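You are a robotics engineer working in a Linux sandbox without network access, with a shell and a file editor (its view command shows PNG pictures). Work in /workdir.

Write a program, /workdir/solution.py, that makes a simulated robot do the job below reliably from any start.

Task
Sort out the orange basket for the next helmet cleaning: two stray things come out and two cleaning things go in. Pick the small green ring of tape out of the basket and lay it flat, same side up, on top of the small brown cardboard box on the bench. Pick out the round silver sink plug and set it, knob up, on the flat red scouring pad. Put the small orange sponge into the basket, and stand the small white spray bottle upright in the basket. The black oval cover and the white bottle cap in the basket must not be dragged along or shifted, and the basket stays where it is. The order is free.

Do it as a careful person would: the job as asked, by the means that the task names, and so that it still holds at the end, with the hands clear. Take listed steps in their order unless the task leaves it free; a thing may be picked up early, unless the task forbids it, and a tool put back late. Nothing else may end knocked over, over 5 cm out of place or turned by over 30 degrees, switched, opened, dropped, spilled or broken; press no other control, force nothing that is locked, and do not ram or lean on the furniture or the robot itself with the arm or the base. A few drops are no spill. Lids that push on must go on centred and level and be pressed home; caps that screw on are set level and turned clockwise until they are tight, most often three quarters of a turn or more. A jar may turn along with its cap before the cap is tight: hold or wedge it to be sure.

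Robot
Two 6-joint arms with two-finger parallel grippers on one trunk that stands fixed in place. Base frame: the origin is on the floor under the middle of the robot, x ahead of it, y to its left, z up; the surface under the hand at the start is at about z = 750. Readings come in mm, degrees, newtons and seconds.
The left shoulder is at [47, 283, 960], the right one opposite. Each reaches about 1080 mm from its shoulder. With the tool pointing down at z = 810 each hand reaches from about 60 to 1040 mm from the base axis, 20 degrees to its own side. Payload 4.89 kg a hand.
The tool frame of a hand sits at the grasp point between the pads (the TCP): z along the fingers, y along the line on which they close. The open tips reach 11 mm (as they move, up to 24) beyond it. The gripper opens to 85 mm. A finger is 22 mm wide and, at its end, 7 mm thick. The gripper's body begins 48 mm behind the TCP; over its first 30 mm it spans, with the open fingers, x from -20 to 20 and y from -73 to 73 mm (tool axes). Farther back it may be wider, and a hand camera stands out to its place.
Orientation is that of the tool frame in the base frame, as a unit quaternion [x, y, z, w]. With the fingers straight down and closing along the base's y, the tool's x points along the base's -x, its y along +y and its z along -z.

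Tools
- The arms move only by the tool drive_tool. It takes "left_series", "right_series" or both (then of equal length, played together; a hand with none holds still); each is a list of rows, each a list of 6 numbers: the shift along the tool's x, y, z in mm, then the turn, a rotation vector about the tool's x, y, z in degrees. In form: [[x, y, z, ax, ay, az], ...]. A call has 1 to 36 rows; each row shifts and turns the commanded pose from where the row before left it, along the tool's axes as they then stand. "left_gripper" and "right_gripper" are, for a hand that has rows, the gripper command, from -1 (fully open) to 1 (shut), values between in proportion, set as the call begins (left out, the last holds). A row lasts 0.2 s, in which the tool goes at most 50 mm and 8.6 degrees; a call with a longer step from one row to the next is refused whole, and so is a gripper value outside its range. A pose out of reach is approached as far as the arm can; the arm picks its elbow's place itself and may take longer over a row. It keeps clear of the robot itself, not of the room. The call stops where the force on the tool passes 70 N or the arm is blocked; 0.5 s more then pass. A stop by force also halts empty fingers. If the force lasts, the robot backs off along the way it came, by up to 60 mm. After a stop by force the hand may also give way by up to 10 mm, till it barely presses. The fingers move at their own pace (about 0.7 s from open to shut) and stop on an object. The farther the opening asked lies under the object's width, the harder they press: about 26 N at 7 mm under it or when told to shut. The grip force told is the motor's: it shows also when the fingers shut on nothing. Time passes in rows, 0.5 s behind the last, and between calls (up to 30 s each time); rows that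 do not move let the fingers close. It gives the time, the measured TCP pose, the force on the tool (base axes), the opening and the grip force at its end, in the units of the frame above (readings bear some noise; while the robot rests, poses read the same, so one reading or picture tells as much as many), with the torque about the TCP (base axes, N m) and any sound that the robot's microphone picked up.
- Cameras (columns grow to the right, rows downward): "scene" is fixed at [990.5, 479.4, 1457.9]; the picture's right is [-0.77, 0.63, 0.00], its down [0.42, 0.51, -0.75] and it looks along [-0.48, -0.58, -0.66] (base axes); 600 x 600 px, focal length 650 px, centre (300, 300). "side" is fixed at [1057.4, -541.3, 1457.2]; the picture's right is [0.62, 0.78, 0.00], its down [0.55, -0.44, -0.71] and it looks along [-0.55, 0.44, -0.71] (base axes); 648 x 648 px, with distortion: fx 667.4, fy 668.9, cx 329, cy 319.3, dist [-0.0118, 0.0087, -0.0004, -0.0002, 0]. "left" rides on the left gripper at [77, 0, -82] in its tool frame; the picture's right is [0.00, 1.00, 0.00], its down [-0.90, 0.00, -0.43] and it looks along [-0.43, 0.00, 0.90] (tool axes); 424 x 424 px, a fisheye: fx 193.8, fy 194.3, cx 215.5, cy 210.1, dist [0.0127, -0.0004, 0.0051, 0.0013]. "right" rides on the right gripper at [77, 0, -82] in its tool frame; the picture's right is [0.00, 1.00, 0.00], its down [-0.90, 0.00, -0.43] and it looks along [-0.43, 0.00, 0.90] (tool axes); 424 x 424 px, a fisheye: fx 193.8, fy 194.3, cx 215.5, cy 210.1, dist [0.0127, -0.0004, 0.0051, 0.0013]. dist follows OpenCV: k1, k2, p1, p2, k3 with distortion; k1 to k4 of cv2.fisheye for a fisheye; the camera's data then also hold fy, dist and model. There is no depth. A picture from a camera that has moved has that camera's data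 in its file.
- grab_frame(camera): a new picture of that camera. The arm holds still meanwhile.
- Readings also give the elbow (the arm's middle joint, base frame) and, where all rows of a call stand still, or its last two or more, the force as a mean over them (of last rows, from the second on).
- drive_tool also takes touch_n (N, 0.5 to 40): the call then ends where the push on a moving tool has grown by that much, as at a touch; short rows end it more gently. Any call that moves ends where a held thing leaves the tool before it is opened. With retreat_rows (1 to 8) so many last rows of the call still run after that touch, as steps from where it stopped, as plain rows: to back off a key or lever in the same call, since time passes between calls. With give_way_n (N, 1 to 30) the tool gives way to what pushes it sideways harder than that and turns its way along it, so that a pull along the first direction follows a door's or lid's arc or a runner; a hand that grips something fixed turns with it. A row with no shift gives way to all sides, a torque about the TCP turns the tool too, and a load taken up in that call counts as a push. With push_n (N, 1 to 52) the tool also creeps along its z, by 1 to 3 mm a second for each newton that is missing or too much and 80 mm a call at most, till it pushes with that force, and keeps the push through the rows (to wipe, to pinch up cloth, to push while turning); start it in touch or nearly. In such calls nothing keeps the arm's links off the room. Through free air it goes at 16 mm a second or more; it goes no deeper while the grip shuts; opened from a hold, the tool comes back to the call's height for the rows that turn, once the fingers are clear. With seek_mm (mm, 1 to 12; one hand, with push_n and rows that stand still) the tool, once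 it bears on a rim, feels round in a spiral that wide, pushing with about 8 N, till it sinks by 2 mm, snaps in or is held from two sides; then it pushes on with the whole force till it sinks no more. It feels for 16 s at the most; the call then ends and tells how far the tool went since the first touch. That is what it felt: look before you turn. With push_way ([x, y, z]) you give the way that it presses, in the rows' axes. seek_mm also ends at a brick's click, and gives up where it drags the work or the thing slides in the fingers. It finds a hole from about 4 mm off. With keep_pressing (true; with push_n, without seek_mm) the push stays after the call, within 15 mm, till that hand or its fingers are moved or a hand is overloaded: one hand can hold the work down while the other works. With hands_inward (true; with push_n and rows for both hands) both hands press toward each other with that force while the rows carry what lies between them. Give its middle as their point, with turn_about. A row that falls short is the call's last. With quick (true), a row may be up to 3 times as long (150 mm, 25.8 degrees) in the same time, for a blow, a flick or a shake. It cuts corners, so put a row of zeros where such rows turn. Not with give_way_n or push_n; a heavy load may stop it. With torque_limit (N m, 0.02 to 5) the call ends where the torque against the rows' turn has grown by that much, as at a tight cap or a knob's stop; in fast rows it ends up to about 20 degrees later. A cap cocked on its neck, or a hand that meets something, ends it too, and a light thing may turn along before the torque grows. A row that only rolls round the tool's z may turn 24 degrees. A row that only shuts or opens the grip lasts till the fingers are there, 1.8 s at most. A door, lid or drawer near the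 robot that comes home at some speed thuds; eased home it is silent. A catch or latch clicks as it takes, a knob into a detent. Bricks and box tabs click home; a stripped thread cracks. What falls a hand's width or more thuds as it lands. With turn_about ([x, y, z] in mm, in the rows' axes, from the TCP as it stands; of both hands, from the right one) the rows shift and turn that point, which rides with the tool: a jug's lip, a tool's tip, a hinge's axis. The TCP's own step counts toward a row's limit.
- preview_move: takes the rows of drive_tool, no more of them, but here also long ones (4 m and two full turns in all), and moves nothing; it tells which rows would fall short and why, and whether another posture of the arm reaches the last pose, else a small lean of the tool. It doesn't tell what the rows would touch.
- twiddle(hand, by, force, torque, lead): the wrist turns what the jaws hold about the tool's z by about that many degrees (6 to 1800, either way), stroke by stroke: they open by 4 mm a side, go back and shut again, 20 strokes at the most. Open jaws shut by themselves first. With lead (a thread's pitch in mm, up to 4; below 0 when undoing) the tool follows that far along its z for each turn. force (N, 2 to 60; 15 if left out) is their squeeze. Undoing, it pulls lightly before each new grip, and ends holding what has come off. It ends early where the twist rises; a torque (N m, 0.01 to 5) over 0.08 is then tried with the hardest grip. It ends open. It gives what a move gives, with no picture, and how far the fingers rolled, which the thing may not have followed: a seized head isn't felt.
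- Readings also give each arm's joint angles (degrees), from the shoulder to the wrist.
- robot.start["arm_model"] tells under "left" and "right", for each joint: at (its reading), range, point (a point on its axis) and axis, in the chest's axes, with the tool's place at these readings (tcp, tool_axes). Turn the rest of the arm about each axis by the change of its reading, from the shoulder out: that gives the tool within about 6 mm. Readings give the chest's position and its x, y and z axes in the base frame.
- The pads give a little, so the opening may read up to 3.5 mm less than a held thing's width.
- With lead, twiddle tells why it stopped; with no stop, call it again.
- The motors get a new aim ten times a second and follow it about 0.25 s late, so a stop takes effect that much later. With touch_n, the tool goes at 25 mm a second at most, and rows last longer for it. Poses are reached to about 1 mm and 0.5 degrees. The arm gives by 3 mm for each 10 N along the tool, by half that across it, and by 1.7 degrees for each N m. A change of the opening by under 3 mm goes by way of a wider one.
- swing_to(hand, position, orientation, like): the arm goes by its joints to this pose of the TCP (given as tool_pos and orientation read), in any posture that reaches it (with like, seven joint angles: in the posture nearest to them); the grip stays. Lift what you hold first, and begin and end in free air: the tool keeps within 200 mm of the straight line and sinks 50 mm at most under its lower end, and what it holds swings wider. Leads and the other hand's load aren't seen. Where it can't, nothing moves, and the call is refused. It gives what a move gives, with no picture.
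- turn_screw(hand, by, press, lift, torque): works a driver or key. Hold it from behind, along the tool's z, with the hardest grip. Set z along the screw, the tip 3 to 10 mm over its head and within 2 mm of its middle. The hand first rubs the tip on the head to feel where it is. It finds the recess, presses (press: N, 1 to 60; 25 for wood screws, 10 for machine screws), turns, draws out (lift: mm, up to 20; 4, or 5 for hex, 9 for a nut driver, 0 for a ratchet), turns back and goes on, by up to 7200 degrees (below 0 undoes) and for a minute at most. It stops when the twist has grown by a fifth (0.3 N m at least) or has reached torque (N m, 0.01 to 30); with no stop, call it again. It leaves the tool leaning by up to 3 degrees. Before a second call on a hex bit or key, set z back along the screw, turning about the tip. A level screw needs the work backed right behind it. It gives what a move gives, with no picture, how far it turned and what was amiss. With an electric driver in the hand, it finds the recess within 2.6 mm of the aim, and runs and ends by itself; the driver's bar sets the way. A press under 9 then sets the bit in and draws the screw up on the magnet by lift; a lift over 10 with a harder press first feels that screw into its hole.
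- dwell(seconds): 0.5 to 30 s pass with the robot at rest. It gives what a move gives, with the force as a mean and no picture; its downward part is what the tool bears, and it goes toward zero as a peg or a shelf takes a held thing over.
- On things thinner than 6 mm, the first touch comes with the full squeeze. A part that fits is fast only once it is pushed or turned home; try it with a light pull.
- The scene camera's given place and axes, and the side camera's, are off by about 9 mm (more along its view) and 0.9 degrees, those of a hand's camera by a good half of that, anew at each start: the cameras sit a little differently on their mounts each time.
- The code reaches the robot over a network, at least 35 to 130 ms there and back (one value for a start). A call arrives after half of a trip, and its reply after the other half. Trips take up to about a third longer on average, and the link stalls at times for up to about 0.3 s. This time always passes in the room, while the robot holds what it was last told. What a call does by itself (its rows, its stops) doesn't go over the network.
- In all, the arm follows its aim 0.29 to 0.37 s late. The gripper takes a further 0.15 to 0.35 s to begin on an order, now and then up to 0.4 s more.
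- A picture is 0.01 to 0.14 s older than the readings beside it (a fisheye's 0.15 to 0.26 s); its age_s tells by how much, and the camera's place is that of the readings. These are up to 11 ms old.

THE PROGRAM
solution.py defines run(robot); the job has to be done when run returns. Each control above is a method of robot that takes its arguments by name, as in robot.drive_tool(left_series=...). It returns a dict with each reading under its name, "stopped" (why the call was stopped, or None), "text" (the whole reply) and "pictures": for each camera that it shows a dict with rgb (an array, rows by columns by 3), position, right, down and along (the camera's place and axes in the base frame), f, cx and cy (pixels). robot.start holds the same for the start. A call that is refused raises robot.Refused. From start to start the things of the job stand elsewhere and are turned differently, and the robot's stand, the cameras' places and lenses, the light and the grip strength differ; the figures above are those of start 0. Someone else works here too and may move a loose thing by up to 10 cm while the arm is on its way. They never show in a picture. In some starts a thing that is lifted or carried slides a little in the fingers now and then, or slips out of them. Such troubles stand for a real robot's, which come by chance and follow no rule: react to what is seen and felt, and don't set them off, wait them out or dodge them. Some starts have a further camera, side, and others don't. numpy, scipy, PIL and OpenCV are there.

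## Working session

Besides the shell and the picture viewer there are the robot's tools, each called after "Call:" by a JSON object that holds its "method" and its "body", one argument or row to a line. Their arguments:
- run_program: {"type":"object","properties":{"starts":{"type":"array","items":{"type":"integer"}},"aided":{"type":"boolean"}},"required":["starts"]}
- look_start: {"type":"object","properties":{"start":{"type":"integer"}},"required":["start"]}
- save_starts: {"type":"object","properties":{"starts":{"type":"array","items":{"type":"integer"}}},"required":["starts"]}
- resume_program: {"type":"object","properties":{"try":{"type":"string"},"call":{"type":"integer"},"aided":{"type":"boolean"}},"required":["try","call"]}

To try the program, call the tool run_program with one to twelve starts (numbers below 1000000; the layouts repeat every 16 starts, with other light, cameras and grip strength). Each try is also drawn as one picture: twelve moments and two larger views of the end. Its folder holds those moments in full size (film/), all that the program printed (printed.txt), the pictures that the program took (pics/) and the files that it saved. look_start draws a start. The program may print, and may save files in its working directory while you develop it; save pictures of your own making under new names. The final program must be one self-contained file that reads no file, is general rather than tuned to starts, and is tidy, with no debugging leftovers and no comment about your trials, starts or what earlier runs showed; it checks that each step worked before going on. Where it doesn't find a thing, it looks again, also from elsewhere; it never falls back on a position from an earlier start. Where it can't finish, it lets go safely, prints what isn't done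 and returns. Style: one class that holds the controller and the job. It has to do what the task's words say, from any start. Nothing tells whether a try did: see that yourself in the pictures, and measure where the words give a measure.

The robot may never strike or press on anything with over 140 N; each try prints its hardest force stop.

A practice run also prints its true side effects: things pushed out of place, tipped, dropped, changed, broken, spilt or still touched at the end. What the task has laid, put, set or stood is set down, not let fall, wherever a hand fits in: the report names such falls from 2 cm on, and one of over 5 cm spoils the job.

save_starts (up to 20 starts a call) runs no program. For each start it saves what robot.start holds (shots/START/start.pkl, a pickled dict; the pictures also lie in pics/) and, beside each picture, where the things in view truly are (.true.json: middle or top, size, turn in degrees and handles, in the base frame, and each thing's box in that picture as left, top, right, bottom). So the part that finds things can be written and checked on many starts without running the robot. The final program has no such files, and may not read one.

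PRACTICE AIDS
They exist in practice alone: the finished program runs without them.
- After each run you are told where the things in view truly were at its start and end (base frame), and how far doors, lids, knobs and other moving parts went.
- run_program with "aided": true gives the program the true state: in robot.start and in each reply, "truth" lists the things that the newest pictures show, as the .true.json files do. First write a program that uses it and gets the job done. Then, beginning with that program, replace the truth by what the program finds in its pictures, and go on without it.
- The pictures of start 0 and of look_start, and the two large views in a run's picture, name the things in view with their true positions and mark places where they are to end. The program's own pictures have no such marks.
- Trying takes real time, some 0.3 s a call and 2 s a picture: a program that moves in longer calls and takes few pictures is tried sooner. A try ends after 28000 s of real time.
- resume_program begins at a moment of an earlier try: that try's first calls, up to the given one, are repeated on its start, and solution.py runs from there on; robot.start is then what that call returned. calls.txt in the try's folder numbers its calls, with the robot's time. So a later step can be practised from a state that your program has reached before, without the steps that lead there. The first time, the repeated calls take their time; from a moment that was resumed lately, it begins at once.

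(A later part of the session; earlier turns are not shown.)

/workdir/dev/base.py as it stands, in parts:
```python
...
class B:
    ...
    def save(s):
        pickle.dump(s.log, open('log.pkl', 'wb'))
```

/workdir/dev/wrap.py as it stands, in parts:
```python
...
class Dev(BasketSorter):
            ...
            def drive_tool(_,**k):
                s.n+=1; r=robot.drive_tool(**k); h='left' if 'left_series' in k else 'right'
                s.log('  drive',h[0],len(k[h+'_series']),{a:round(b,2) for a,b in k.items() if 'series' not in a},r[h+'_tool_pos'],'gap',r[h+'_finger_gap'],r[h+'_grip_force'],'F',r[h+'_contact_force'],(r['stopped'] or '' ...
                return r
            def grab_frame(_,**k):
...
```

```bash
cd /workdir && wc solution.py && cat dev/p_job.py
```

```text
 1100  6764 59420 solution.py
    # ------------------------------------------------------------------ planning

    def _poses(self, hand, point, yaws, lean, offset, points, ignore):
        """The hand poses with enough room that bring a point of the tool frame (offset) to a place."""
        rots = np.array([self._orientation(yaw, lean) for yaw in yaws])
        places = point - rots @ offset
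        arm = self._arm(hand, places, rots)
        yaws = arm.heading + (yaws - arm.heading + 180) % 360 - 180
        room = self._room(hand, places, rots, points, (*ignore, "pad"))
        usable = (room > LEAST_ROOM) & arm.reached & self._arm(hand, places + 130 * UP, rots).reached
        outward = np.maximum(-rots[:, 0, 2], 0)
        merit = np.minimum(room, AMPLE_ROOM) - 0.012 * np.abs(yaws - self.attitude[hand][0]) - 4 * outward
        return [Record(pos=places[i], attitude=(yaws[i], lean), merit=merit[i]) for i in np.flatnonzero(usable)]

    @staticmethod
    def _best(options):
        return max(filter(None, options), key=lambda option: option.merit, default=None)

    def _spots(self, name, where):
        """Places on the box, on the pad, in the basket or on the bench, each with the room that a thing has there."""
        if where in ("box", "pad"):
            return [(self.things[where].pos + SHAPES[where][0][4] * UP, AMPLE_ROOM)]
        if where == "basket":
            grid = [(x, y, BASKET_FLOOR[2]) for x in range(-100, 101, 5) for y in range(-55, 56, 5)]
            places = self.things[where].pos + grid @ self.things[where].rot.T
        else:
            xs, ys = (np.arange(low, high, 15) for low, high in BENCH_AREA)
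            places = np.array([(x, y, BENCH_Z) for x in xs for y in ys
                               if cv2.pointPolygonTest(self.bench, (x, y), False) >= 0]).reshape(-1, 3)
        half_length, half_width, radius = SHAPES[name][0][:3]
        room = self._clearance(places + 5 * UP, (name,)) - np.hypot(half_length - radius, half_width - radius) - radius
        spots = []
        while len(spots) < 6 and room.max(initial=0) > LEAST_ROOM:
            best = room.argmax()
            spots.append((places[best], room[best]))
            room[np.linalg.norm(places - places[best], axis=1) < (25 if where == "basket" else 60)] = 0
        return spots

    def _plan_set_down(self, hold, where):
        """The best pose in which a thing that is held like this rests on its target or on the bench.

        If the hand cannot lean far enough to stand it up, it is laid where a better grip has room.
        """
        hand, name, grip = hold.hand, hold.name, hold.grip
        points = self._hand_points(grip.width + grip.play)
        yaws = self._heading(self.things["basket" if where == "bench" else where].rot[:, 0]) + np.arange(0, 360, 15)
        options = []
        for spot, room in self._spots(name, where):
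            if abs(hold.slant) <= LEAN_LIMIT:
                poses = self._poses(hand, spot, yaws, hold.slant, hold.pos, points, (name,))
            elif where == "bench":
                side, axis = np.sign(hold.slant), hold.rot[:, 2]
                point, offset = spot + SHAPES[name][0][0] * UP, hold.pos + grip.height * axis
                lying = np.vstack([points] + [hold.pos + self._corners(block) @ hold.rot.T for block in SHAPES[name]])
                regrips = self._poses(hand, point, yaws, -45 * side, offset, points, (name,))
                roomy = [pose.attitude[0] for pose in regrips if pose.merit > AMPLE_ROOM / 2]
                poses = roomy and self._poses(hand, point, roomy, hold.slant - 90 * side, offset, lying, (name,))
            else:
                poses = []
            for pose in poses:
                pose.merit += min(room - AMPLE_ROOM, 0) + 0.04 * min(room, 60)
                pose.where = where
            options += poses
        return self._best(options)

    def _hold(self, hand, name, grip, slant, lean):
        """How a thing sits in the fingers when it is gripped at this slant, with the hand at this lean."""
        rot = self._orientation(0, slant).T
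        inset = min(11, (grip.depth - 11 * abs(np.sin(np.radians(lean)))) / np.cos(np.radians(lean)))
        point = (self._tip(grip.width) - inset) * UP
        return Record(hand=hand, name=name, grip=grip, slant=slant, least=grip.least,
                      pos=point - grip.height * rot[:, 2], rot=rot)

    def _plan_grip(self, hand, name):
        """The grip that leaves the most room both where the thing is and where it is to go next."""
        thing, best = self.things[name], None
        tilt = self._tilt(thing)
        ways = [(grip.cost + 0.15 * (abs(slant) - abs(grip.slants[0])), grip, slant)
                for grip in GRIPS[name] for slant in grip.slants]
        for cost, grip, slant in sorted(ways, key=lambda way: way[0]):
            if best and best.merit > AMPLE_ROOM - cost:
                break
            if tilt < 6:
                attitudes = [(self._heading(thing.rot[:, 0]) + np.array(grip.turns), slant)]
            else:
                towards = np.array([self._heading(thing.rot[:, 2])])
                attitudes = [(towards, slant + tilt), (towards + 180, slant - tilt)]
            for yaws, lean in attitudes:
                if abs(lean) > LEAN_LIMIT:
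                    continue
                hold = self._hold(hand, name, grip, slant, lean)
                points = self._hand_points(grip.width + grip.play)
                pose = self._best(self._poses(hand, thing.pos, yaws, lean, hold.pos, points, (name,)))
                if not pose or best and pose.merit - cost < best.merit:
                    continue
                end = self._plan_set_down(hold, TARGETS[name])
                if not end and tilt >= 6:
                    end = self._plan_set_down(hold, "bench")
                if end:
                    pose.merit = min(pose.merit, end.merit + 2) - cost - 3 * (end.where == "bench")
                    pose.hold = hold
                    best = self._best([best, pose])
        return best

    def _choose_hand(self, name):
        """The hand on the side where the work is, unless the other has a clearly better grip."""
        known = [self.things[each] for each in (name, TARGETS[name]) if each in self.things]
        near, far = sorted(SIDE, key=lambda hand: -SIDE[hand] * sum(thing.pos[1] for thing in known))
        if len(known) < 2:
            return near
        plan = self._plan_grip(near, name)
        if plan and plan.merit > AMPLE_ROOM / 2:
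            return near
        other = self._plan_grip(far, name)
        return far if other and (not plan or other.merit > plan.merit + 3) else near

    # ------------------------------------------------------------------ picking and placing

    def _sink(self, hand, goal, needed, last):
        """Sink in stages to last mm over a goal, looking at each; False if a picture shows a change."""
        height = self._tool(hand).pos[2] - goal.pos[2]
        for stage in (stage for stage in STAGES if stage == last or last < stage < height - 25):
            if self._refresh(self._look(hand), needed):
                return False
            met = self._move(hand, goal.pos + stage * UP, 10 if stage else 4, touch=5)
            if met and self._tool(hand).pos[2] > goal.pos[2] + 8:
                raise RuntimeError(f"the {hand} hand met something on its way down")
            if met:
                self._move(hand, self._tool(hand).pos + 2.5 * UP)
        return not self._refresh(self._look(hand), needed)

    def _approach(self, hand, plan, needed, last):
        """Bring the hand to last mm over a planned pose, planning anew whenever something has moved."""
        for _ in range(5):
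            goal = plan()
            if not goal:
                raise RuntimeError(f"there is no room for the {hand} hand")
            self._cruise(hand, goal.pos + STAGES[1] * UP, goal.attitude)
            if not self.held:
                self._set_gap(hand, goal.hold.grip.width + goal.hold.grip.play)
            over = goal.pos + min(self._tool(hand).pos[2] - goal.pos[2], 180) * UP
            if np.linalg.norm((self._tool(hand).pos - over)[:2]) > 3:
                self._move(hand, over)
            expected = self.things.get(needed)
            if self._sink(hand, goal, needed, last):
                return goal
            if expected:
                self._locate(hand, needed)
                # A thing that has not moved after all was only hard to make out from so close.
                if self._unmoved(expected, 3):
                    needed = None
        raise RuntimeError("things keep moving")

    def _pick(self, hand, name):
        goal = self._approach(hand, lambda: self._plan_grip(hand, name), name, 0)
        hold = goal.hold
        self.placed.discard(name)
        self._set_gap(hand, 0)
        if not hold.least < self._gap(hand) < hold.grip.width + 4:
            self._set_gap(hand, hold.grip.width + hold.grip.play)
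            raise RuntimeError(f"the fingers did not close on the {name}")
        tool, thing = self._tool(hand), self.things.pop(name)
        hold.pos, hold.rot = (thing.pos - tool.pos) @ tool.rot * [1, 0, 1], tool.rot.T @ thing.rot
        self.held = hold
        self._lift(hand)

    def _lift(self, hand):
        """Raise a gripped thing a little, and draw it out from under anything that overhangs it."""
        tool, points = self._tool(hand), self._body_points(hand)
        self._rise(hand, tool.pos[2] + 25, 8)
        column = tool.pos + np.arange(30, 151, 12)[:, None] * UP
        rots = np.tile(tool.rot, (len(column), 1, 1))
        if self._room(hand, column, rots, points).min() > -3:
            return
        for shift in (length * self._turn(UP, yaw)[:, 0] for length in (15, 30) for yaw in range(0, 360, 45)):
            if self._room(hand, column + shift, rots, points).min() > 1:
                self._move(hand, column[0] + shift, 8)
                return

    def _set_down(self):
        """Set the held thing on its target or, where that has no room for this grip, on the bench."""
        hold = self.held
        where = TARGETS[hold.name] if self._plan_set_down(hold, TARGETS[hold.name]) else "bench"
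        goal = self._approach(hold.hand, lambda: self._plan_set_down(hold, where), where, STAGES[1])
        self._release(goal.pos - 25 * UP)
        if where != "bench":
            self.placed.add(hold.name)

    def _release(self, lowest):
        """Lower the held thing until it rests, no farther than to this place; then let go and back off."""
        hold, hand = self.held, self.held.hand
        if not self._move(hand, lowest, 2, touch=3):
            raise RuntimeError(f"the {hold.name} found nothing to rest on")
        tool = self._tool(hand)
        self.things[hold.name] = Record(name=hold.name, pos=tool.pos + tool.rot @ hold.pos, rot=tool.rot @ hold.rot)
        self.held = None
        self._set_gap(hand, hold.grip.width + hold.grip.play)
        self._rise(hand, tool.pos[2] + 30, 8)

    def _let_go(self):
        """Put a held thing down on a free part of the bench or, failing that, on what is under it."""
        for free_place in (True, False):
            try:
                if self.held and free_place:
                    hold = self.held
                    goal = self._approach(hold.hand, lambda: self._plan_set_down(hold, "bench"), None, STAGES[1])
                    self._release(goal.pos - 25 * UP)
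                elif self.held:
                    self._release([*self._tool(self.held.hand).pos[:2], BENCH_Z])
            except self.troubles as trouble:
                print(f"Trouble in letting go: {trouble}.")

    # ------------------------------------------------------------------ the job

    def _in_place(self, name):
        """Whether a thing, as last seen, rests upright where the job wants it."""
        if name not in self.things or TARGETS[name] not in self.things or self._tilt(self.things[name]) > 6:
            return False
        if TARGETS[name] == "basket":
            return self._over_basket_floor(self.things[name].pos)
        return np.linalg.norm(self._local(TARGETS[name], self.things[name].pos)) < (7 if name == "tape" else 15)

    def _transfer(self, name, attempts):
        """Bring one thing to its place; tell whether a picture has shown it there.

        A thing that fell into its place is picked up and set down again, if there is room for that.
        """
        troubles = []
        for attempt in range(attempts + 1):
            try:
                if TARGETS[name] not in self.things:
                    self._locate(self._choose_hand(name), TARGETS[name])
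                self._locate(self._choose_hand(name), name)
                hand = self._choose_hand(name)
                if self._in_place(name) and (name in self.placed or not self._plan_grip(hand, name)):
                    return True
                if attempt < attempts:
                    self._pick(hand, name)
                    self._set_down()
            except self.troubles as trouble:
                print(f"Trouble with the {name}: {trouble}.")
                self._let_go()
                if self.held:
                    raise
                troubles.append(str(trouble))
                if troubles[-3:] == 3 * troubles[-1:]:
                    break
        return False

    def run(self):
        done, homes = {}, {}
        try:
            self._survey()
            homes = {name: self.things[name].pos for name in STAYERS if name in self.things}
            for name in TARGETS:
                self._transfer(name, 6)
            for name in reversed(TARGETS):
                done[name] = self._transfer(name, 3)
        except self.troubles as trouble:
            print(f"Giving up: {trouble}.")
        try:
            if self.active:
                self._park()
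        except self.troubles as trouble:
            print(f"The hand could not be parked: {trouble}.")
        for name, target in TARGETS.items():
            if not done.get(name):
                print(f"Not done: the {name} was not seen in its place ({target}).")
        for name, home in homes.items():
            if np.linalg.norm(self.things[name].pos - home) > 12:
                print(f"Not done: the {name} has not stayed where it was.")


def run(robot):
    BasketSorter(robot).run()
```

```bash
cd /workdir && cat dev/p_head.py dev/p_move.py
```

```text
"""Sort out the orange basket: tape onto the box, plug onto the pad, sponge and bottle in.

Things are found with the hand cameras, by fitting their known shapes to the edges in the
pictures. Grips and paths are chosen for the room that they leave. Lengths are in mm and angles
in degrees, in the robot's base frame unless a name says otherwise.
"""
from types import SimpleNamespace as Record

import cv2
import numpy as np
from scipy.optimize import least_squares
from scipy.spatial.transform import Rotation

BENCH_Z = 750.0
BENCH_AREA = ((300.0, 960.0), (-660.0, 660.0))
UP = np.array([0.0, 0.0, 1.0])

# A thing is a stack of rounded blocks: half length, half width, corner radius, bottom, top
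# and, where the block narrows downward, by how much.
SHAPES = {
    "basket": [(142.6, 100, 20, 122, 128), (149, 34, 12, 124, 127), (133, 91, 8, 0, 122, 14)],
    "tape": [(31, 31, 31, 0, 19)],
    "plug": [(33.5, 33.5, 33.5, 0, 3), (10, 10, 10, 3, 27)],
    "cap": [(14, 14, 14, 0, 18)],
    "cover": [(29, 20, 20, 0, 8), (41, 11, 11, 0, 8)],
    "box": [(42.5, 30, 1, 0, 40)],
    "pad": [(74.3, 49.3, 3, 0, 9)],
    "sponge": [(23.4, 17.5, 7, 2, 23)],
    "bottle": [(18.5, 18.5, 18.5, 1, 100), (12.3, 12.3, 12.3, 100, 129), (7.3, 7.3, 7.3, 129, 152)],
}
BASKET_FLOOR = (117, 75, 4)      # inner half length, half width, height
BASKET_MOUTH = (130, 88, 130)
TAPE_HOLE_RADIUS = 19
HELMET_RADIUS = 130
HELMET_CENTRE_Z = BENCH_Z + 128
TARGETS = {"tape": "box", "plug": "pad", "sponge": "basket", "bottle": "basket"}
STAYERS = ("basket", "cover", "cap")  # things that must not shift
BASES = ("pad", "box", "basket")      # things on which others rest
TUMBLERS = ("tape", "bottle")         # things whose tilt is measured, since they can come to rest aslant

# Hue range in degrees and saturation range of the coloured things.
COLOURS = {
    "basket": ((6, 31), (0.42, 1.2)),
    "sponge": ((18, 34), (0.62, 1.2)),
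    "pad": ((-14, 7), (0.42, 1.2)),
    "box": ((27, 46), (0.22, 0.62)),
    "tape": ((75, 170), (0.18, 1.2)),
}

# Ways to hold a thing.
#   width, least  its width between the pads, and the least that the opening reads while it is held
#   play          how much wider the fingers open for it
#   height        of the grip point on the thing's axis
#   depth         how far the fingers may reach under that point
#   turns         of the hand about that axis
#   slants        of the hand against that axis, the best first
#   cost          how much less this way is liked, in mm of room
ALL_ROUND = tuple(range(0, 360, 10))
STEEP = (0, -10, 10, -18, 18, -26, 26, -34, 34)
ACROSS = (-75, 75, -90, 90, -105, 105, -120, 120)
ASLANT = (-32, 32, -45, 45, -60, 60, *ACROSS)
GRIPS = {
    "tape": [Record(width=62, least=56, play=14, height=10, depth=7.5, turns=ALL_ROUND, slants=STEEP, cost=0)],
    "plug": [Record(width=21, least=16, play=17, height=17, depth=9, turns=ALL_ROUND, slants=STEEP, cost=0)],
    "sponge": [Record(width=35, least=2, play=18, height=12, depth=9.5, turns=(0, 180), slants=STEEP, cost=0),
               Record(width=47, least=2, play=18, height=12, depth=9.5, turns=(90, 270), slants=STEEP, cost=1)],
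    "bottle": [Record(width=37, least=32, play=22, height=72, depth=15.5, turns=ALL_ROUND, slants=ASLANT, cost=0),
               Record(width=25, least=20, play=22, height=119, depth=11, turns=ALL_ROUND, slants=STEEP, cost=5),
               Record(width=37, least=32, play=16, height=24, depth=15.5, turns=ALL_ROUND, slants=ACROSS, cost=10),
               Record(width=37, least=32, play=16, height=90, depth=15.5, turns=ALL_ROUND, slants=ACROSS, cost=10)],
}

SIDE = {"left": 1, "right": -1}
FULL_GAP = 85.2
EMPTY_GAP = 1.5
CAMERA_IN_TOOL = np.array([77.0, 0.0, -82.0])
WRIST_BACK, WRIST_LINK, WRIST_OFFSET = 242, 100, 134
ARM_REACH = (200, 800)           # from the shoulder to the end of the forearm
ROLL_LIMIT = 165
LEAN_LIMIT = 60
HIGH_Z = BENCH_Z + 380           # TCP height that clears everything on the bench
LEAST_ROOM, AMPLE_ROOM = 3, 16
STAGES = (90, 35, 0)             # heights over its goal at which a sinking hand stops to look


class BasketSorter:
    """The controller of both arms and the job that they do."""

    def __init__(self, robot):
        self.robot = robot
        self.reading = robot.start
        self.troubles = (RuntimeError, ValueError, cv2.error, robot.Refused)
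        self.things = {}
        self.helmet = None
        self.bench = None
        self.held = None
        self.placed = set()
        self.active = None
        self.grey = {}
        self.mount = {hand: np.zeros(6) for hand in SIDE}
        self.attitude = {hand: self._read_attitude(hand, 0.0) for hand in SIDE}
        self.shoulder = {hand: np.add(robot.start["chest position"], robot.start["arm_model"][hand]["point"][0])
                         for hand in SIDE}

    # ------------------------------------------------------------------ moving

    def _tool(self, hand):
        return Record(pos=np.array(self.reading[f"{hand}_tool_pos"], float),
                      rot=Rotation.from_quat(self.reading[f"{hand}_orientation"]).as_matrix())

    def _gap(self, hand):
        return self.reading[f"{hand}_finger_gap"]

    def _read_attitude(self, hand, rough_yaw):
        """Yaw and lean of the tool, keeping count of whole turns."""
        rot = self._tool(hand).rot
        yaw = self._heading(rot[:, 1]) - 90
        return rough_yaw + (yaw - rough_yaw + 180) % 360 - 180, np.degrees(np.arcsin(rot[2, 0]))

    def _load_points(self):
        """Points on the held thing in the tool frame, also where it would be after sliding a little."""
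        corners = np.vstack([self._corners(block)[::2] for block in SHAPES[self.held.name]])
        return self.held.pos + np.vstack([corners, corners - 20 * UP]) @ self.held.rot.T

    def _body_points(self, hand):
        points = self._hand_points(self._gap(hand))
        return np.vstack([points, self._load_points()]) if self.held else points

    def _drive(self, hand, rows, **options):
        """One call of the arm; tells whether it was cut short, and raises if a held thing is lost."""
        self.reading = self.robot.drive_tool(**{f"{hand}_series": np.asarray(rows, float).tolist()}, **options)
        held = self.held
        if held and self._gap(hand) < EMPTY_GAP:
            self.held = None
            below = (self._tool(hand).pos + self._tool(hand).rot @ held.pos)[:2]
            self.things[held.name] = self._thing(held.name, [*below, self._support(held.name, below)])
            raise RuntimeError(f"the {held.name} slipped out of the fingers")
        if held and held.name == "bottle" and self._gap(hand) < held.least:
            # It has slid on to its neck and now hangs lower.
            held.pos, held.least = held.pos - 40 * held.rot[:, 2], 0
        return bool(self.reading["stopped"])

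    def _set_gap(self, hand, gap):
        self._drive(hand, np.zeros((6, 6)), **{f"{hand}_gripper": float(np.clip(1 - 2 * gap / FULL_GAP, -1, 1))})

    def _follow(self, hand, way, step, touch=None):
        """Go through poses (x, y, z, yaw, lean) at up to step mm a row. With touch (N), tell if it met something."""
        way = np.vstack([[*self._tool(hand).pos, *self.attitude[hand]], way])
        legs = np.diff(way, axis=0)
        rows = np.maximum(np.linalg.norm(legs[:, :3], axis=1) / step, np.linalg.norm(legs[:, 3:], axis=1) / 7.5)
        rows = np.r_[0, np.cumsum(rows + 1e-6)]
        shares = np.linspace(0, 1, int(rows[-1] * (1 if touch else np.pi / 2)) + 2)[1:]
        if not touch:
            shares = (1 - np.cos(np.pi * shares)) / 2
        poses = np.column_stack([np.interp(shares * rows[-1], rows, column) for column in way.T])
        for batch in np.array_split(poses, -(-len(poses) // 35)):
            tool, series = self._tool(hand), []
            for pose in batch:
                ahead = Record(pos=pose[:3], rot=self._orientation(*pose[3:]))
                series.append([*(ahead.pos - tool.pos) @ tool.rot,
                               *Rotation.from_matrix(tool.rot.T @ ahead.rot).as_rotvec(degrees=True)])
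                tool = ahead
            try:
                stopped = self._drive(hand, [*series, np.zeros(6)], **({"touch_n": touch} if touch else {}))
            finally:
                self.attitude[hand] = self._read_attitude(hand, batch[:, 3].mean())
            if stopped and touch:
                return True
            if stopped:
                raise RuntimeError(f"the {hand} arm was stopped ({self.reading['stopped']})")
            miss = np.linalg.norm(self._tool(hand).pos - batch[-1, :3])
            if miss > 15 or np.abs(self.attitude[hand] - batch[-1, 3:]).max() > 4:
                raise RuntimeError(f"the {hand} arm fell short of its goal")
        self.attitude[hand] = tuple(way[-1, 3:])
        return False

    def _move(self, hand, pos, step=30.0, touch=None):
        """Go straight to a place without turning the hand."""
        return self._follow(hand, [*pos, *self.attitude[hand]], step, touch)

    def _rise(self, hand, z, step=30.0):
        pos = self._tool(hand).pos
        if pos[2] < z - 3:
            self._move(hand, [pos[0], pos[1], z], step)

    def _arm(self, hand, pos, rot):
        """For TCP poses: the arm's heading, whether it reaches them, and points along its wrist and forearm."""
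        shoulder, side = self.shoulder[hand], SIDE[hand]
        wrist = pos - WRIST_BACK * rot[..., 2]
        x, y = np.moveaxis((wrist - shoulder)[..., :2], -1, 0)
        heading = np.arctan2(y, x) + side * np.arcsin(np.minimum(WRIST_OFFSET / np.hypot(x, y), 1))
        across = np.stack([-np.sin(heading), np.cos(heading), np.zeros_like(heading)], axis=-1)
        link = np.cross(rot[..., 2], across)
        link /= np.linalg.norm(link, axis=-1, keepdims=True)
        knuckle = wrist - WRIST_LINK * link
        forearm = knuckle + side * WRIST_OFFSET * across
        stretch = np.linalg.norm(forearm - shoulder, axis=-1)
        reached = (stretch > ARM_REACH[0]) & (stretch < ARM_REACH[1])
        reached &= -np.sum(link * rot[..., 0], axis=-1) > np.cos(np.radians(ROLL_LIMIT))
        joints = [wrist, knuckle, (knuckle + forearm) / 2]
        joints += [forearm + share * (shoulder - forearm) for share in (0, 0.15, 0.3)]
        return Record(heading=np.degrees(heading), stretch=stretch, reached=reached, joints=np.stack(joints, axis=-2))

    def _room(self, hand, pos, rot, points, ignore=()):
        """For TCP poses: the least clearance of these tool points and of the arm behind them."""
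        world = pos[:, None] + points @ np.swapaxes(rot, 1, 2)
        joints = self._arm(hand, pos, rot).joints
        body = world[:, points[:, 2] < -70]
        return np.min([self._clearance(world, ignore).min(axis=1), body[..., 2].min(axis=1) - BENCH_Z,
                       self._clearance(joints, ignore).min(axis=1) - 60,
                       joints[..., 2].min(axis=1) - BENCH_Z - 60], axis=0)

    def _cruise(self, hand, pos, attitude):
        """Go to a pose or near over it: up first, then across as low as is safe and within reach."""
        if self.active not in (hand, None):
            self._park()
        self.active = hand
        tool, points = self._tool(hand), self._body_points(hand)
        way = np.linspace([*tool.pos, *self.attitude[hand]], [*pos, *attitude], 36)
        rots = np.array([self._orientation(*pose[3:]) for pose in way])
        along = np.linspace(0, np.linalg.norm((way[-1] - way[0]) * [1, 1, 0, 1, 1]), len(way))
        slack = np.maximum(np.abs(along - along[:, None]) - 25, 0)
        way[:, 2] = BENCH_Z + (60 if self.held else 170) - (rots[:, 2] @ points.T).min(axis=1)
        way[[0, -1], 2] = np.maximum(way[[0, -1], 2], [tool.pos[2], pos[2]])
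        for _ in range(40):
            way[:, 2] = np.max(way[:, 2] - slack, axis=1)
            tight = self._room(hand, way[:, :3], rots, points) < 25
            excess = self._arm(hand, way[:, :3], rots).stretch - ARM_REACH[1]
            if not tight.any() and excess.max() < 5:
                break
            outward = way[:, :2] - self.shoulder[hand][:2]
            pull = np.clip(np.max(excess - slack, axis=1), 0, 15)
            way[:, :2] -= outward * (pull / np.linalg.norm(outward, axis=1))[:, None]
            way[tight, 2] += 15
        else:
            raise RuntimeError(f"the {hand} hand has no free way")
        climb = np.linspace(tool.pos, [*tool.pos[:2], way[0, 2]], 20)
        self._rise(hand, climb[self._arm(hand, climb, tool.rot).reached, 2].max(initial=0))
        self._follow(hand, way, 35 if self.held else 45)

    def _park(self):
        """Take the working hand back to its own side, high over the bench."""
        hand = self.active
        self._cruise(hand, [340.0, self.shoulder[hand][1] + SIDE[hand] * 120, HIGH_Z], (0.0, 0.0))
        self.active = None

    # ------------------------------------------------------------------ looking

    def _look(self, hand):
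        return self._develop(hand, self.robot.grab_frame(camera=hand)["pictures"][hand])

    def _look_from(self, hand, xy, height, roll=0.0):
        """A picture with the camera so high over a place on the bench, or as near to that as is safe."""
        eye = np.array([xy[0], xy[1], BENCH_Z + height])
        inward = np.append(self.shoulder[hand][:2] - eye[:2], 0)
        inward /= np.linalg.norm(inward)
        yaw = float(self._arm(hand, eye, self._orientation(0, 0)).heading) + roll
        rot = self._orientation(yaw, 0)
        shifts = np.array([back * inward + up * UP for back in range(0, 900, 20) for up in range(0, 200, 25)])
        places = eye - rot @ CAMERA_IN_TOOL + shifts[np.argsort(np.linalg.norm(shifts, axis=1))]
        points = self._body_points(hand)
        for place in places[self._arm(hand, places + 30 * UP, rot).reached]:
            if self._room(hand, place[None], rot[None], points)[0] > 30:
                self._cruise(hand, place, (yaw, 0.0))
                if np.linalg.norm(self._tool(hand).pos - place) > 10:
                    self._move(hand, place)
                return self._look(hand)
        raise RuntimeError(f"the {hand} hand has no place to look from")

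    @staticmethod
    def _lookouts(hand):
        """Places from which one hand's camera sees its half of the bench."""
        return [(x, SIDE[hand] * y) for x, y in ((600, 320), (450, 120), (720, 80), (450, 480))]

    def _survey(self):
        """Find the basket and the helmet, calibrate both hand cameras, and note where all else stands."""
        for hand in SIDE:
            self._rise(hand, HIGH_Z)
        views = []
        for hand in SIDE:
            x, y = self._lookouts(hand)[0]
            self._follow(hand, [x + CAMERA_IN_TOOL[0], y, HIGH_Z, 0.0, 0.0], 45)
            views.append(self._look(hand))
        self.active = "right"
        self._find_basket(views)
        self.helmet = self._detect_helmet(views[:1])
        if self.helmet is not None:
            closer = self._look_from("left", self.helmet[:2] - [HELMET_RADIUS + 60, 0], 460)
            self.helmet = self._detect_helmet([views[0], closer])
        for view in views:
            self._calibrate(view.hand, view)
        for name in ("box", "pad", "sponge", "bottle"):
            thing = self._detect(name, views)
            if thing:
                self.things[name] = thing
        self.bench = cv2.convexHull(np.array([thing.pos[:2] for thing in self.things.values()], np.float32))

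    def _find_basket(self, views):
        """Note roughly where the basket is; this needs no calibrated camera."""
        lookouts = [(hand, xy) for hand in SIDE for xy in self._lookouts(hand)[1:]]
        while not (guesses := list(self._candidates("basket", views, BENCH_AREA))):
            if not lookouts:
                raise RuntimeError("the basket was not found")
            views = [self._look_from(*lookouts.pop(0), 460)]
        for guess in guesses:
            self._fit([guess], views, (12, 7))
        self.things["basket"] = max(guesses, key=lambda guess: sum(self._edges(guess, v, 10).close for v in views))

    def _calibrate(self, hand, afar):
        """Solve for the camera's seat on its mount from views of the basket with the hand turned three ways.

        The view from afar tells a turn of the camera from a turn of the basket.
        """
        for _ in range(3):
            centre = self.things["basket"].pos
            views = [self._look_from(hand, centre, 370, roll) for roll in (-115, 0, 115)]
            self._find_basket(views[-1:])
            marks = [self.things["basket"]]
            marks += filter(None, (self._detect(name, views[-1:], marks[0].pos) for name in ("tape", "cap")))
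            self._fit(marks, [*views, afar], (12, 7, 4, 2.5, 2.5), mount_of=hand)
            plausible = np.linalg.norm(self.mount[hand][3:]) < 2.5
            if plausible and all(self._agreement(mark, [view]) > 0.7 for mark in marks for view in views):
                marks += filter(None, (self._detect(name, views, marks[0].pos) for name in ("plug", "cover")))
                self.things.update((mark.name, mark) for mark in marks)
                return
            self.mount[hand] = np.zeros(6)
        raise RuntimeError(f"the {hand} camera could not be calibrated")

    def _refresh(self, view, needed=None):
        """Hold what is known against a new view; tell whether anything has moved or the needed thing is gone."""
        eye, changed = view.picture["position"], False
        for name, known in self.things.items():
            aside = np.linalg.norm((known.pos - eye)[:2])
            close_up = eye[2] < BENCH_Z + 230
            if aside > (150 if name in ("cap", "cover") else 300) or close_up and (name != needed or name == "basket"):
                continue
            match = self._edges(known, view)
            if match.visible < 0.3 * match.total or match.close > 0.5 * match.visible:
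                continue
            found = self._detect(name, [view], self._middle(known), least=0.5 if name == needed else 0.8)
            if found and not self._unmoved(found, 4 + 0.03 * aside):
                self.things[name], changed = found, True
            changed |= name == needed and not found
        return changed

    def _examine(self, hand, name, near):
        """Measure a thing from straight above and, where its tilt is in doubt, from aside as well."""
        height = 400 if name == "bottle" else 370 if name == "basket" else 280
        view = self._look_from(hand, near, height)
        thing = self._detect(name, [view], near, 160)
        if thing and np.linalg.norm(self._middle(thing)[:2] - near[:2]) > 40:
            view = self._look_from(hand, self._middle(thing), height)
            thing = self._detect(name, [view], self._middle(thing), 60)
        if thing and (name == "bottle" or self._tilt(thing) > 1):
            thing = self._confirm(thing, view, height)
        if thing:
            self.things[name] = thing
        self._refresh(view)
        return thing

    def _confirm(self, thing, above, height):
        """Measure a thing anew with a second view, from the first side on which its outline stands out."""
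        middle = self._middle(thing)
        outward = self._heading(middle - self.things["basket"].pos)
        for turn in (180, 90, 270) if self._over_basket_floor(middle) else (0, 90, 270, 180):
            views = [above, self._look_from(above.hand, middle + 110 * self._turn(UP, outward + turn)[:, 0], height)]
            found = self._detect(thing.name, views, middle, 60)
            if found and self._agreement(found, views) > (0.6 if self._unmoved(found, 6) else 0.75):
                return found
        return None

    def _locate(self, hand, name):
        """Find a thing: where it last was, then from beside that place, then all over the bench."""
        hands = [hand] if self.held else sorted(SIDE, key=lambda other: other != hand)
        lookouts = [(each, xy, 460) for each in hands for xy in self._lookouts(each)]
        if name in self.things:
            last = self._middle(self.things[name])
            if self._examine(hand, name, last):
                return
            lookouts = [(hand, last[:2] + shift, 370) for shift in ((-70, 60), (30, -90))] + lookouts
        for each, xy, height in lookouts:
            thing = self._detect(name, [self._look_from(each, xy, height)])
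            if thing and self._examine(each, name, self._middle(thing)):
                return
        raise RuntimeError(f"the {name} was not found")
```

```bash
cd /workdir && sed -n 150,260p runs/016_start306/calls.txt; ls runs/016_start306/pics/*.png | xargs -n1 basename | tr '\n' ' '; cat dev/rp.py
```

```text
150 328.5 s drive_tool
151 328.5 s grab_frame
152 331.0 s drive_tool
153 331.0 s grab_frame
154 334.2 s drive_tool
155 334.2 s grab_frame
156 336.9 s drive_tool
157 337.0 s grab_frame
158 339.3 s drive_tool
159 341.2 s drive_tool
160 344.1 s drive_tool
161 349.0 s drive_tool
162 353.7 s drive_tool
163 353.7 s grab_frame
164 357.6 s drive_tool
165 357.6 s grab_frame
166 360.8 s drive_tool
167 360.8 s grab_frame
168 362.0 s drive_tool
169 364.5 s drive_tool
170 366.6 s drive_tool
171 368.5 s drive_tool
172 372.8 s drive_tool
173 372.9 s grab_frame
174 374.9 s drive_tool
175 374.9 s grab_frame
176 376.5 s drive_tool
177 378.6 s drive_tool
178 378.6 s grab_frame
179 384.2 s drive_tool
180 387.3 s drive_tool
181 387.4 s grab_frame
182 390.4 s drive_tool
183 390.4 s grab_frame
184 395.3 s drive_tool
000_left.png 000_right.png 000_scene.png 000_side.png 005_left.png 007_right.png 011_left.png 014_left.png 017_left.png 020_left.png 025_right.png 028_right.png 031_right.png 034_right.png 037_right.png 040_right.png 042_right.png 045_right.png 051_right.png 054_right.png 062_right.png 064_right.png 068_right.png 070_right.png 073_right.png 075_right.png 082_right.png 084_right.png 092_right.png 095_left.png 099_left.png 101_left.png 103_left.png 106_left.png 112_left.png 114_left.png 116_left.png 123_left.png 125_left.png 128_left.png 131_left.png 133_left.png 136_left.png 141_left.png 144_left.png 147_left.png 149_left.png 152_left.png 154_left.png 161_left.png 163_left.png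 166_left.png 168_left.png 171_left.png 173_left.png 178_left.png 181_left.png 184_left.png 186_left.png 188_left.png 190_left.png 197_left.png 200_left.png 202_left.png 208_left.png 210_left.png 214_left.png 217_right.png 219_right.png """views from a clean run's pics, with the state of a logged run of the same start"""
from rv import *
import json,glob
def pics(run,like,i0=-1):
    e=views(like)[i0]
    for p in sorted(glob.glob(f'/workdir/runs/{run}/pics/*.json'))[:]:
        if p.endswith('true.json') or '/000_' in p: continue
        J=json.load(open(p)); h='left' if 'left' in p else 'right'
        pic={k:(np.array(v) if isinstance(v,list) else v) for k,v in J.items()}; pic['rgb']=np.array(Image.open(p[:-5]+'.png').convert('RGB'))
        A=np.c_[pic['right'],pic['down'],pic['along']]; rot=A@np.array([[0,1,0],[-.9027,0,-.4302],[-.4302,0,.9027]])
        c,_,_=ctl(like,i0); c.held=None
        c.reading[h+'_tool_pos']=pic['position']-rot@[77,0,-82]; c.reading[h+'_orientation']=Rotation.from_matrix(rot).as_quat(); c.reading[h+'_finger_gap']=55
        yield p.split('/')[-1],c,c._develop(h,pic)
```

View /workdir/runs/016_start306/film.png

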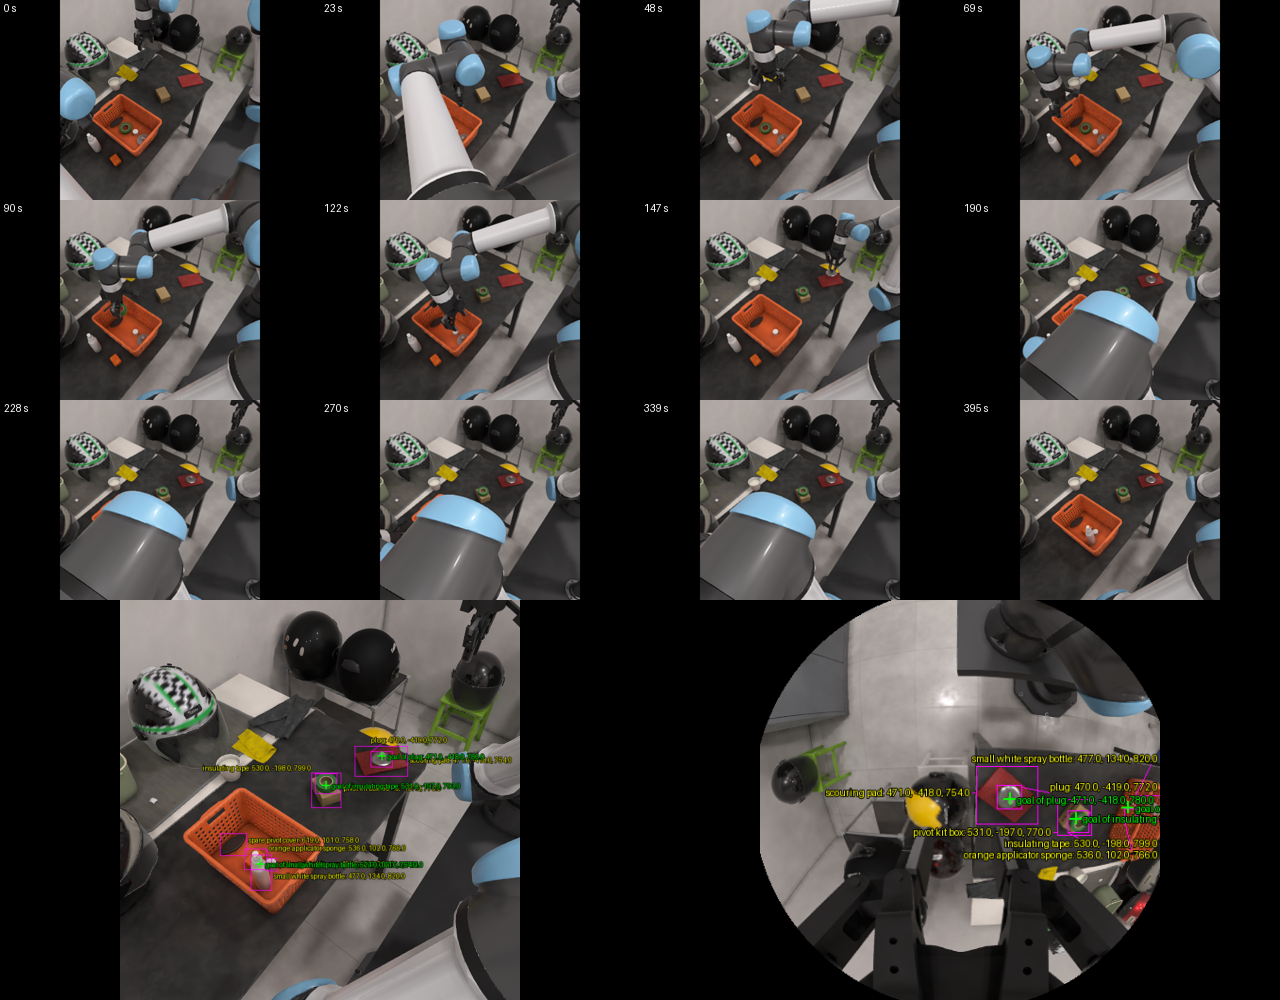

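```bash
cd /workdir && python3 - <<'E'
from PIL import Image, ImageDraw
import json,glob,numpy as np
ps=[p for p in sorted(glob.glob('runs/016_start306/pics/*_left.png')) if 123<=int(p.split('/')[-1][:3])<=210]
print(len(ps))
for p in ps:
    J=json.load(open(p[:-4]+'.json')); print(p.split('/')[-1],np.round(J['position']),np.round(J['along'],2))
n=len(ps);cols=6;s=300
M=Image.new('RGB',(cols*s,-(-n//cols)*s))
for i,p in enumerate(ps):
    im=Image.open(p).convert('RGB').resize((s,s));ImageDraw.Draw(im).text((3,3),p.split('/')[-1][:3],fill=(255,255,0));M.paste(im,((i%cols)*s,(i//cols)*s))
M.save('out/s306.png')
E
```

```text
29
123_left.png [ 551.   99. 1030.] [ 0.41 -0.14 -0.9 ]
125_left.png [ 585.  263. 1151.] [ 0.43 -0.02 -0.9 ]
128_left.png [ 626.  365. 1150.] [ 0.42  0.06 -0.9 ]
131_left.png [ 586.  245. 1050.] [ 0.01 -0.11 -0.99]
133_left.png [587. 246. 979.] [ 0.01 -0.11 -0.99]
136_left.png [586. 246. 943.] [ 0.02 -0.11 -0.99]
141_left.png [ 583.  261. 1151.] [ 0.43 -0.02 -0.9 ]
144_left.png [ 626.  364. 1150.] [ 0.43  0.06 -0.9 ]
147_left.png [ 586.  247. 1073.] [ 0.01 -0.11 -0.99]
149_left.png [ 587.  246. 1032.] [ 0.01 -0.11 -0.99]
152_left.png [587. 245. 979.] [ 0.01 -0.11 -0.99]
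154_left.png [587. 246. 942.] [ 0.01 -0.12 -0.99]
161_left.png [ 554.  228. 1151.] [ 0.43 -0.04 -0.9 ]
163_left.png [ 605.  347. 1150.] [ 0.43  0.04 -0.9 ]
166_left.png [ 570.  228. 1070.] [ 0.01 -0.11 -0.99]
168_left.png [ 570.  226. 1032.] [ 0.01 -0.11 -0.99]
171_left.png [571. 228. 978.] [ 0.01 -0.11 -0.99]
173_left.png [570. 227. 943.] [ 0.01 -0.11 -0.99]
178_left.png [ 568.  243. 1150.] [ 0.43 -0.03 -0.9 ]
181_left.png [ 604.  347. 1151.] [ 0.43  0.05 -0.9 ]
184_left.png [ 571.  227. 1071.] [ 0.   -0.11 -0.99]
186_left.png [ 569.  226. 1033.] [ 0.01 -0.11 -0.99]
188_left.png [570. 226. 977.] [ 0.01 -0.11 -0.99]
190_left.png [569. 227. 943.] [ 0.01 -0.11 -0.99]
197_left.png [ 476.  150. 1111.] [ 0.    0.11 -0.99]
200_left.png [ 476.  150. 1038.] [-0.    0.11 -0.99]
202_left.png [476. 151. 982.] [-0.    0.11 -0.99]
208_left.png [ 476.  136. 1150.] [ 0.4  -0.14 -0.9 ]
210_left.png [ 566.   68. 1151.] [ 0.4  -0.16 -0.9 ]
```

View /workdir/out/s306.png

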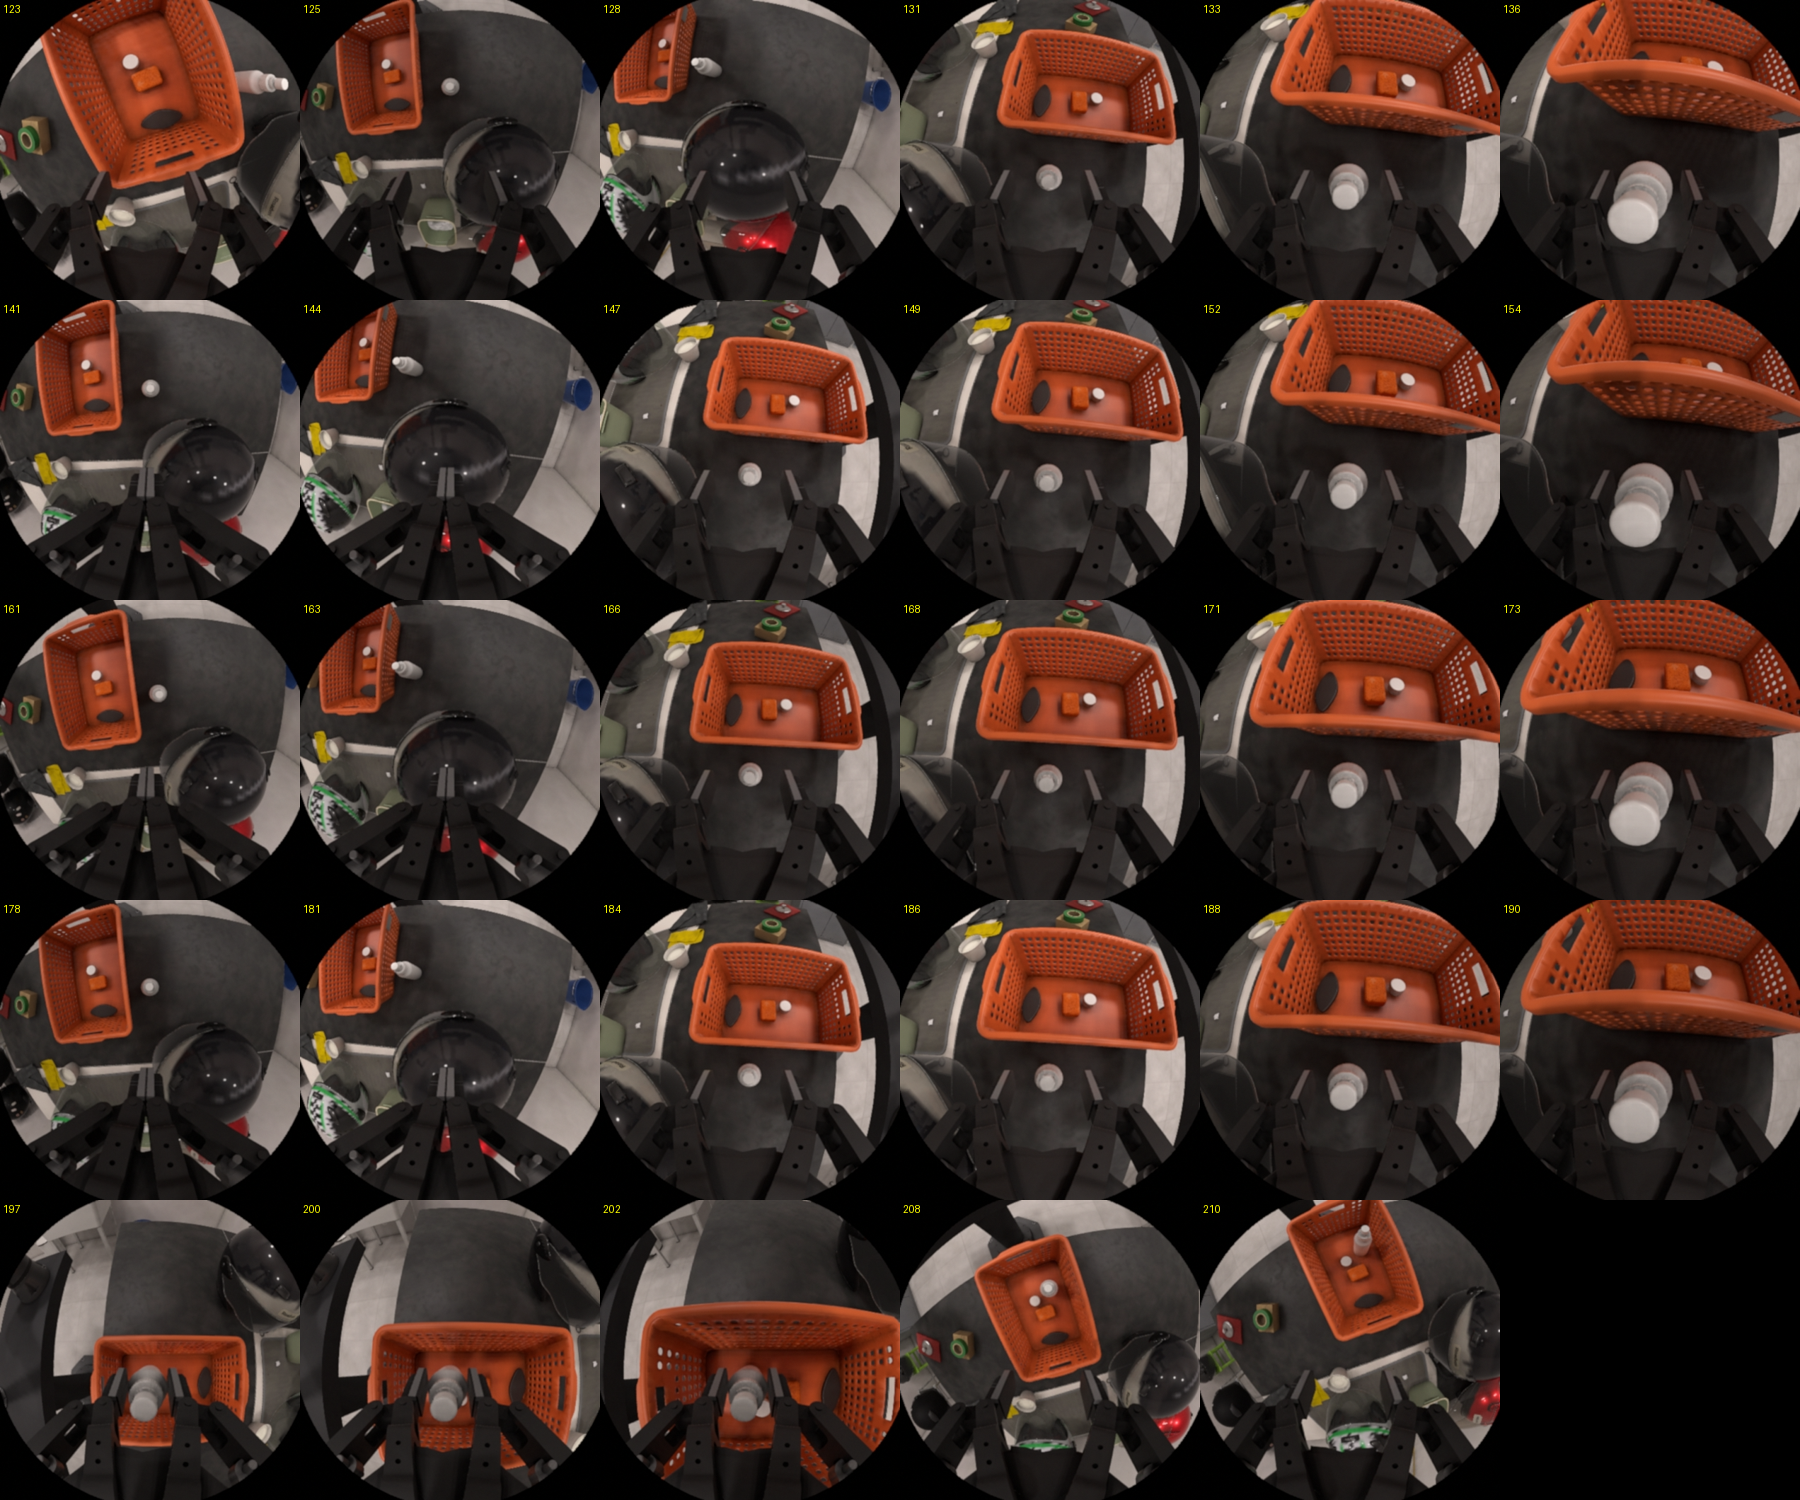

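```bash
cd /workdir
cat > solution.py <<'E'
import numpy as np
from scipy.spatial.transform import Rotation
def show(tag, r):
    b=[t for t in r.get("truth",[]) if "bottle" in str(t.get("name")) and "cap" not in str(t.get("name"))]
    print(tag, r["clock"], np.round(r["left_tool_pos"]), "gap", r["left_finger_gap"], "grip", r["left_grip_force"], "F", r["left_contact_force"], "M", r["left_moment"], r.get("sound"))
def run(robot):
    r = robot.drive_tool(left_series=np.zeros((3,6)).tolist()); show("before", r)
    r = robot.drive_tool(left_series=np.zeros((6,6)).tolist(), left_gripper=1); show("shut", r)
    R = Rotation.from_quat(r["left_orientation"]).as_matrix()
    for i in range(6):
        step = np.array([0,0,4.0]) @ R
        r = robot.drive_tool(left_series=[[*step,0,0,0]]*3+[[0]*6]*3); show("up", r)
        if r["stopped"]: print(r["stopped"])
    robot.grab_frame(camera="left")
E
```

```text
(no output)
```

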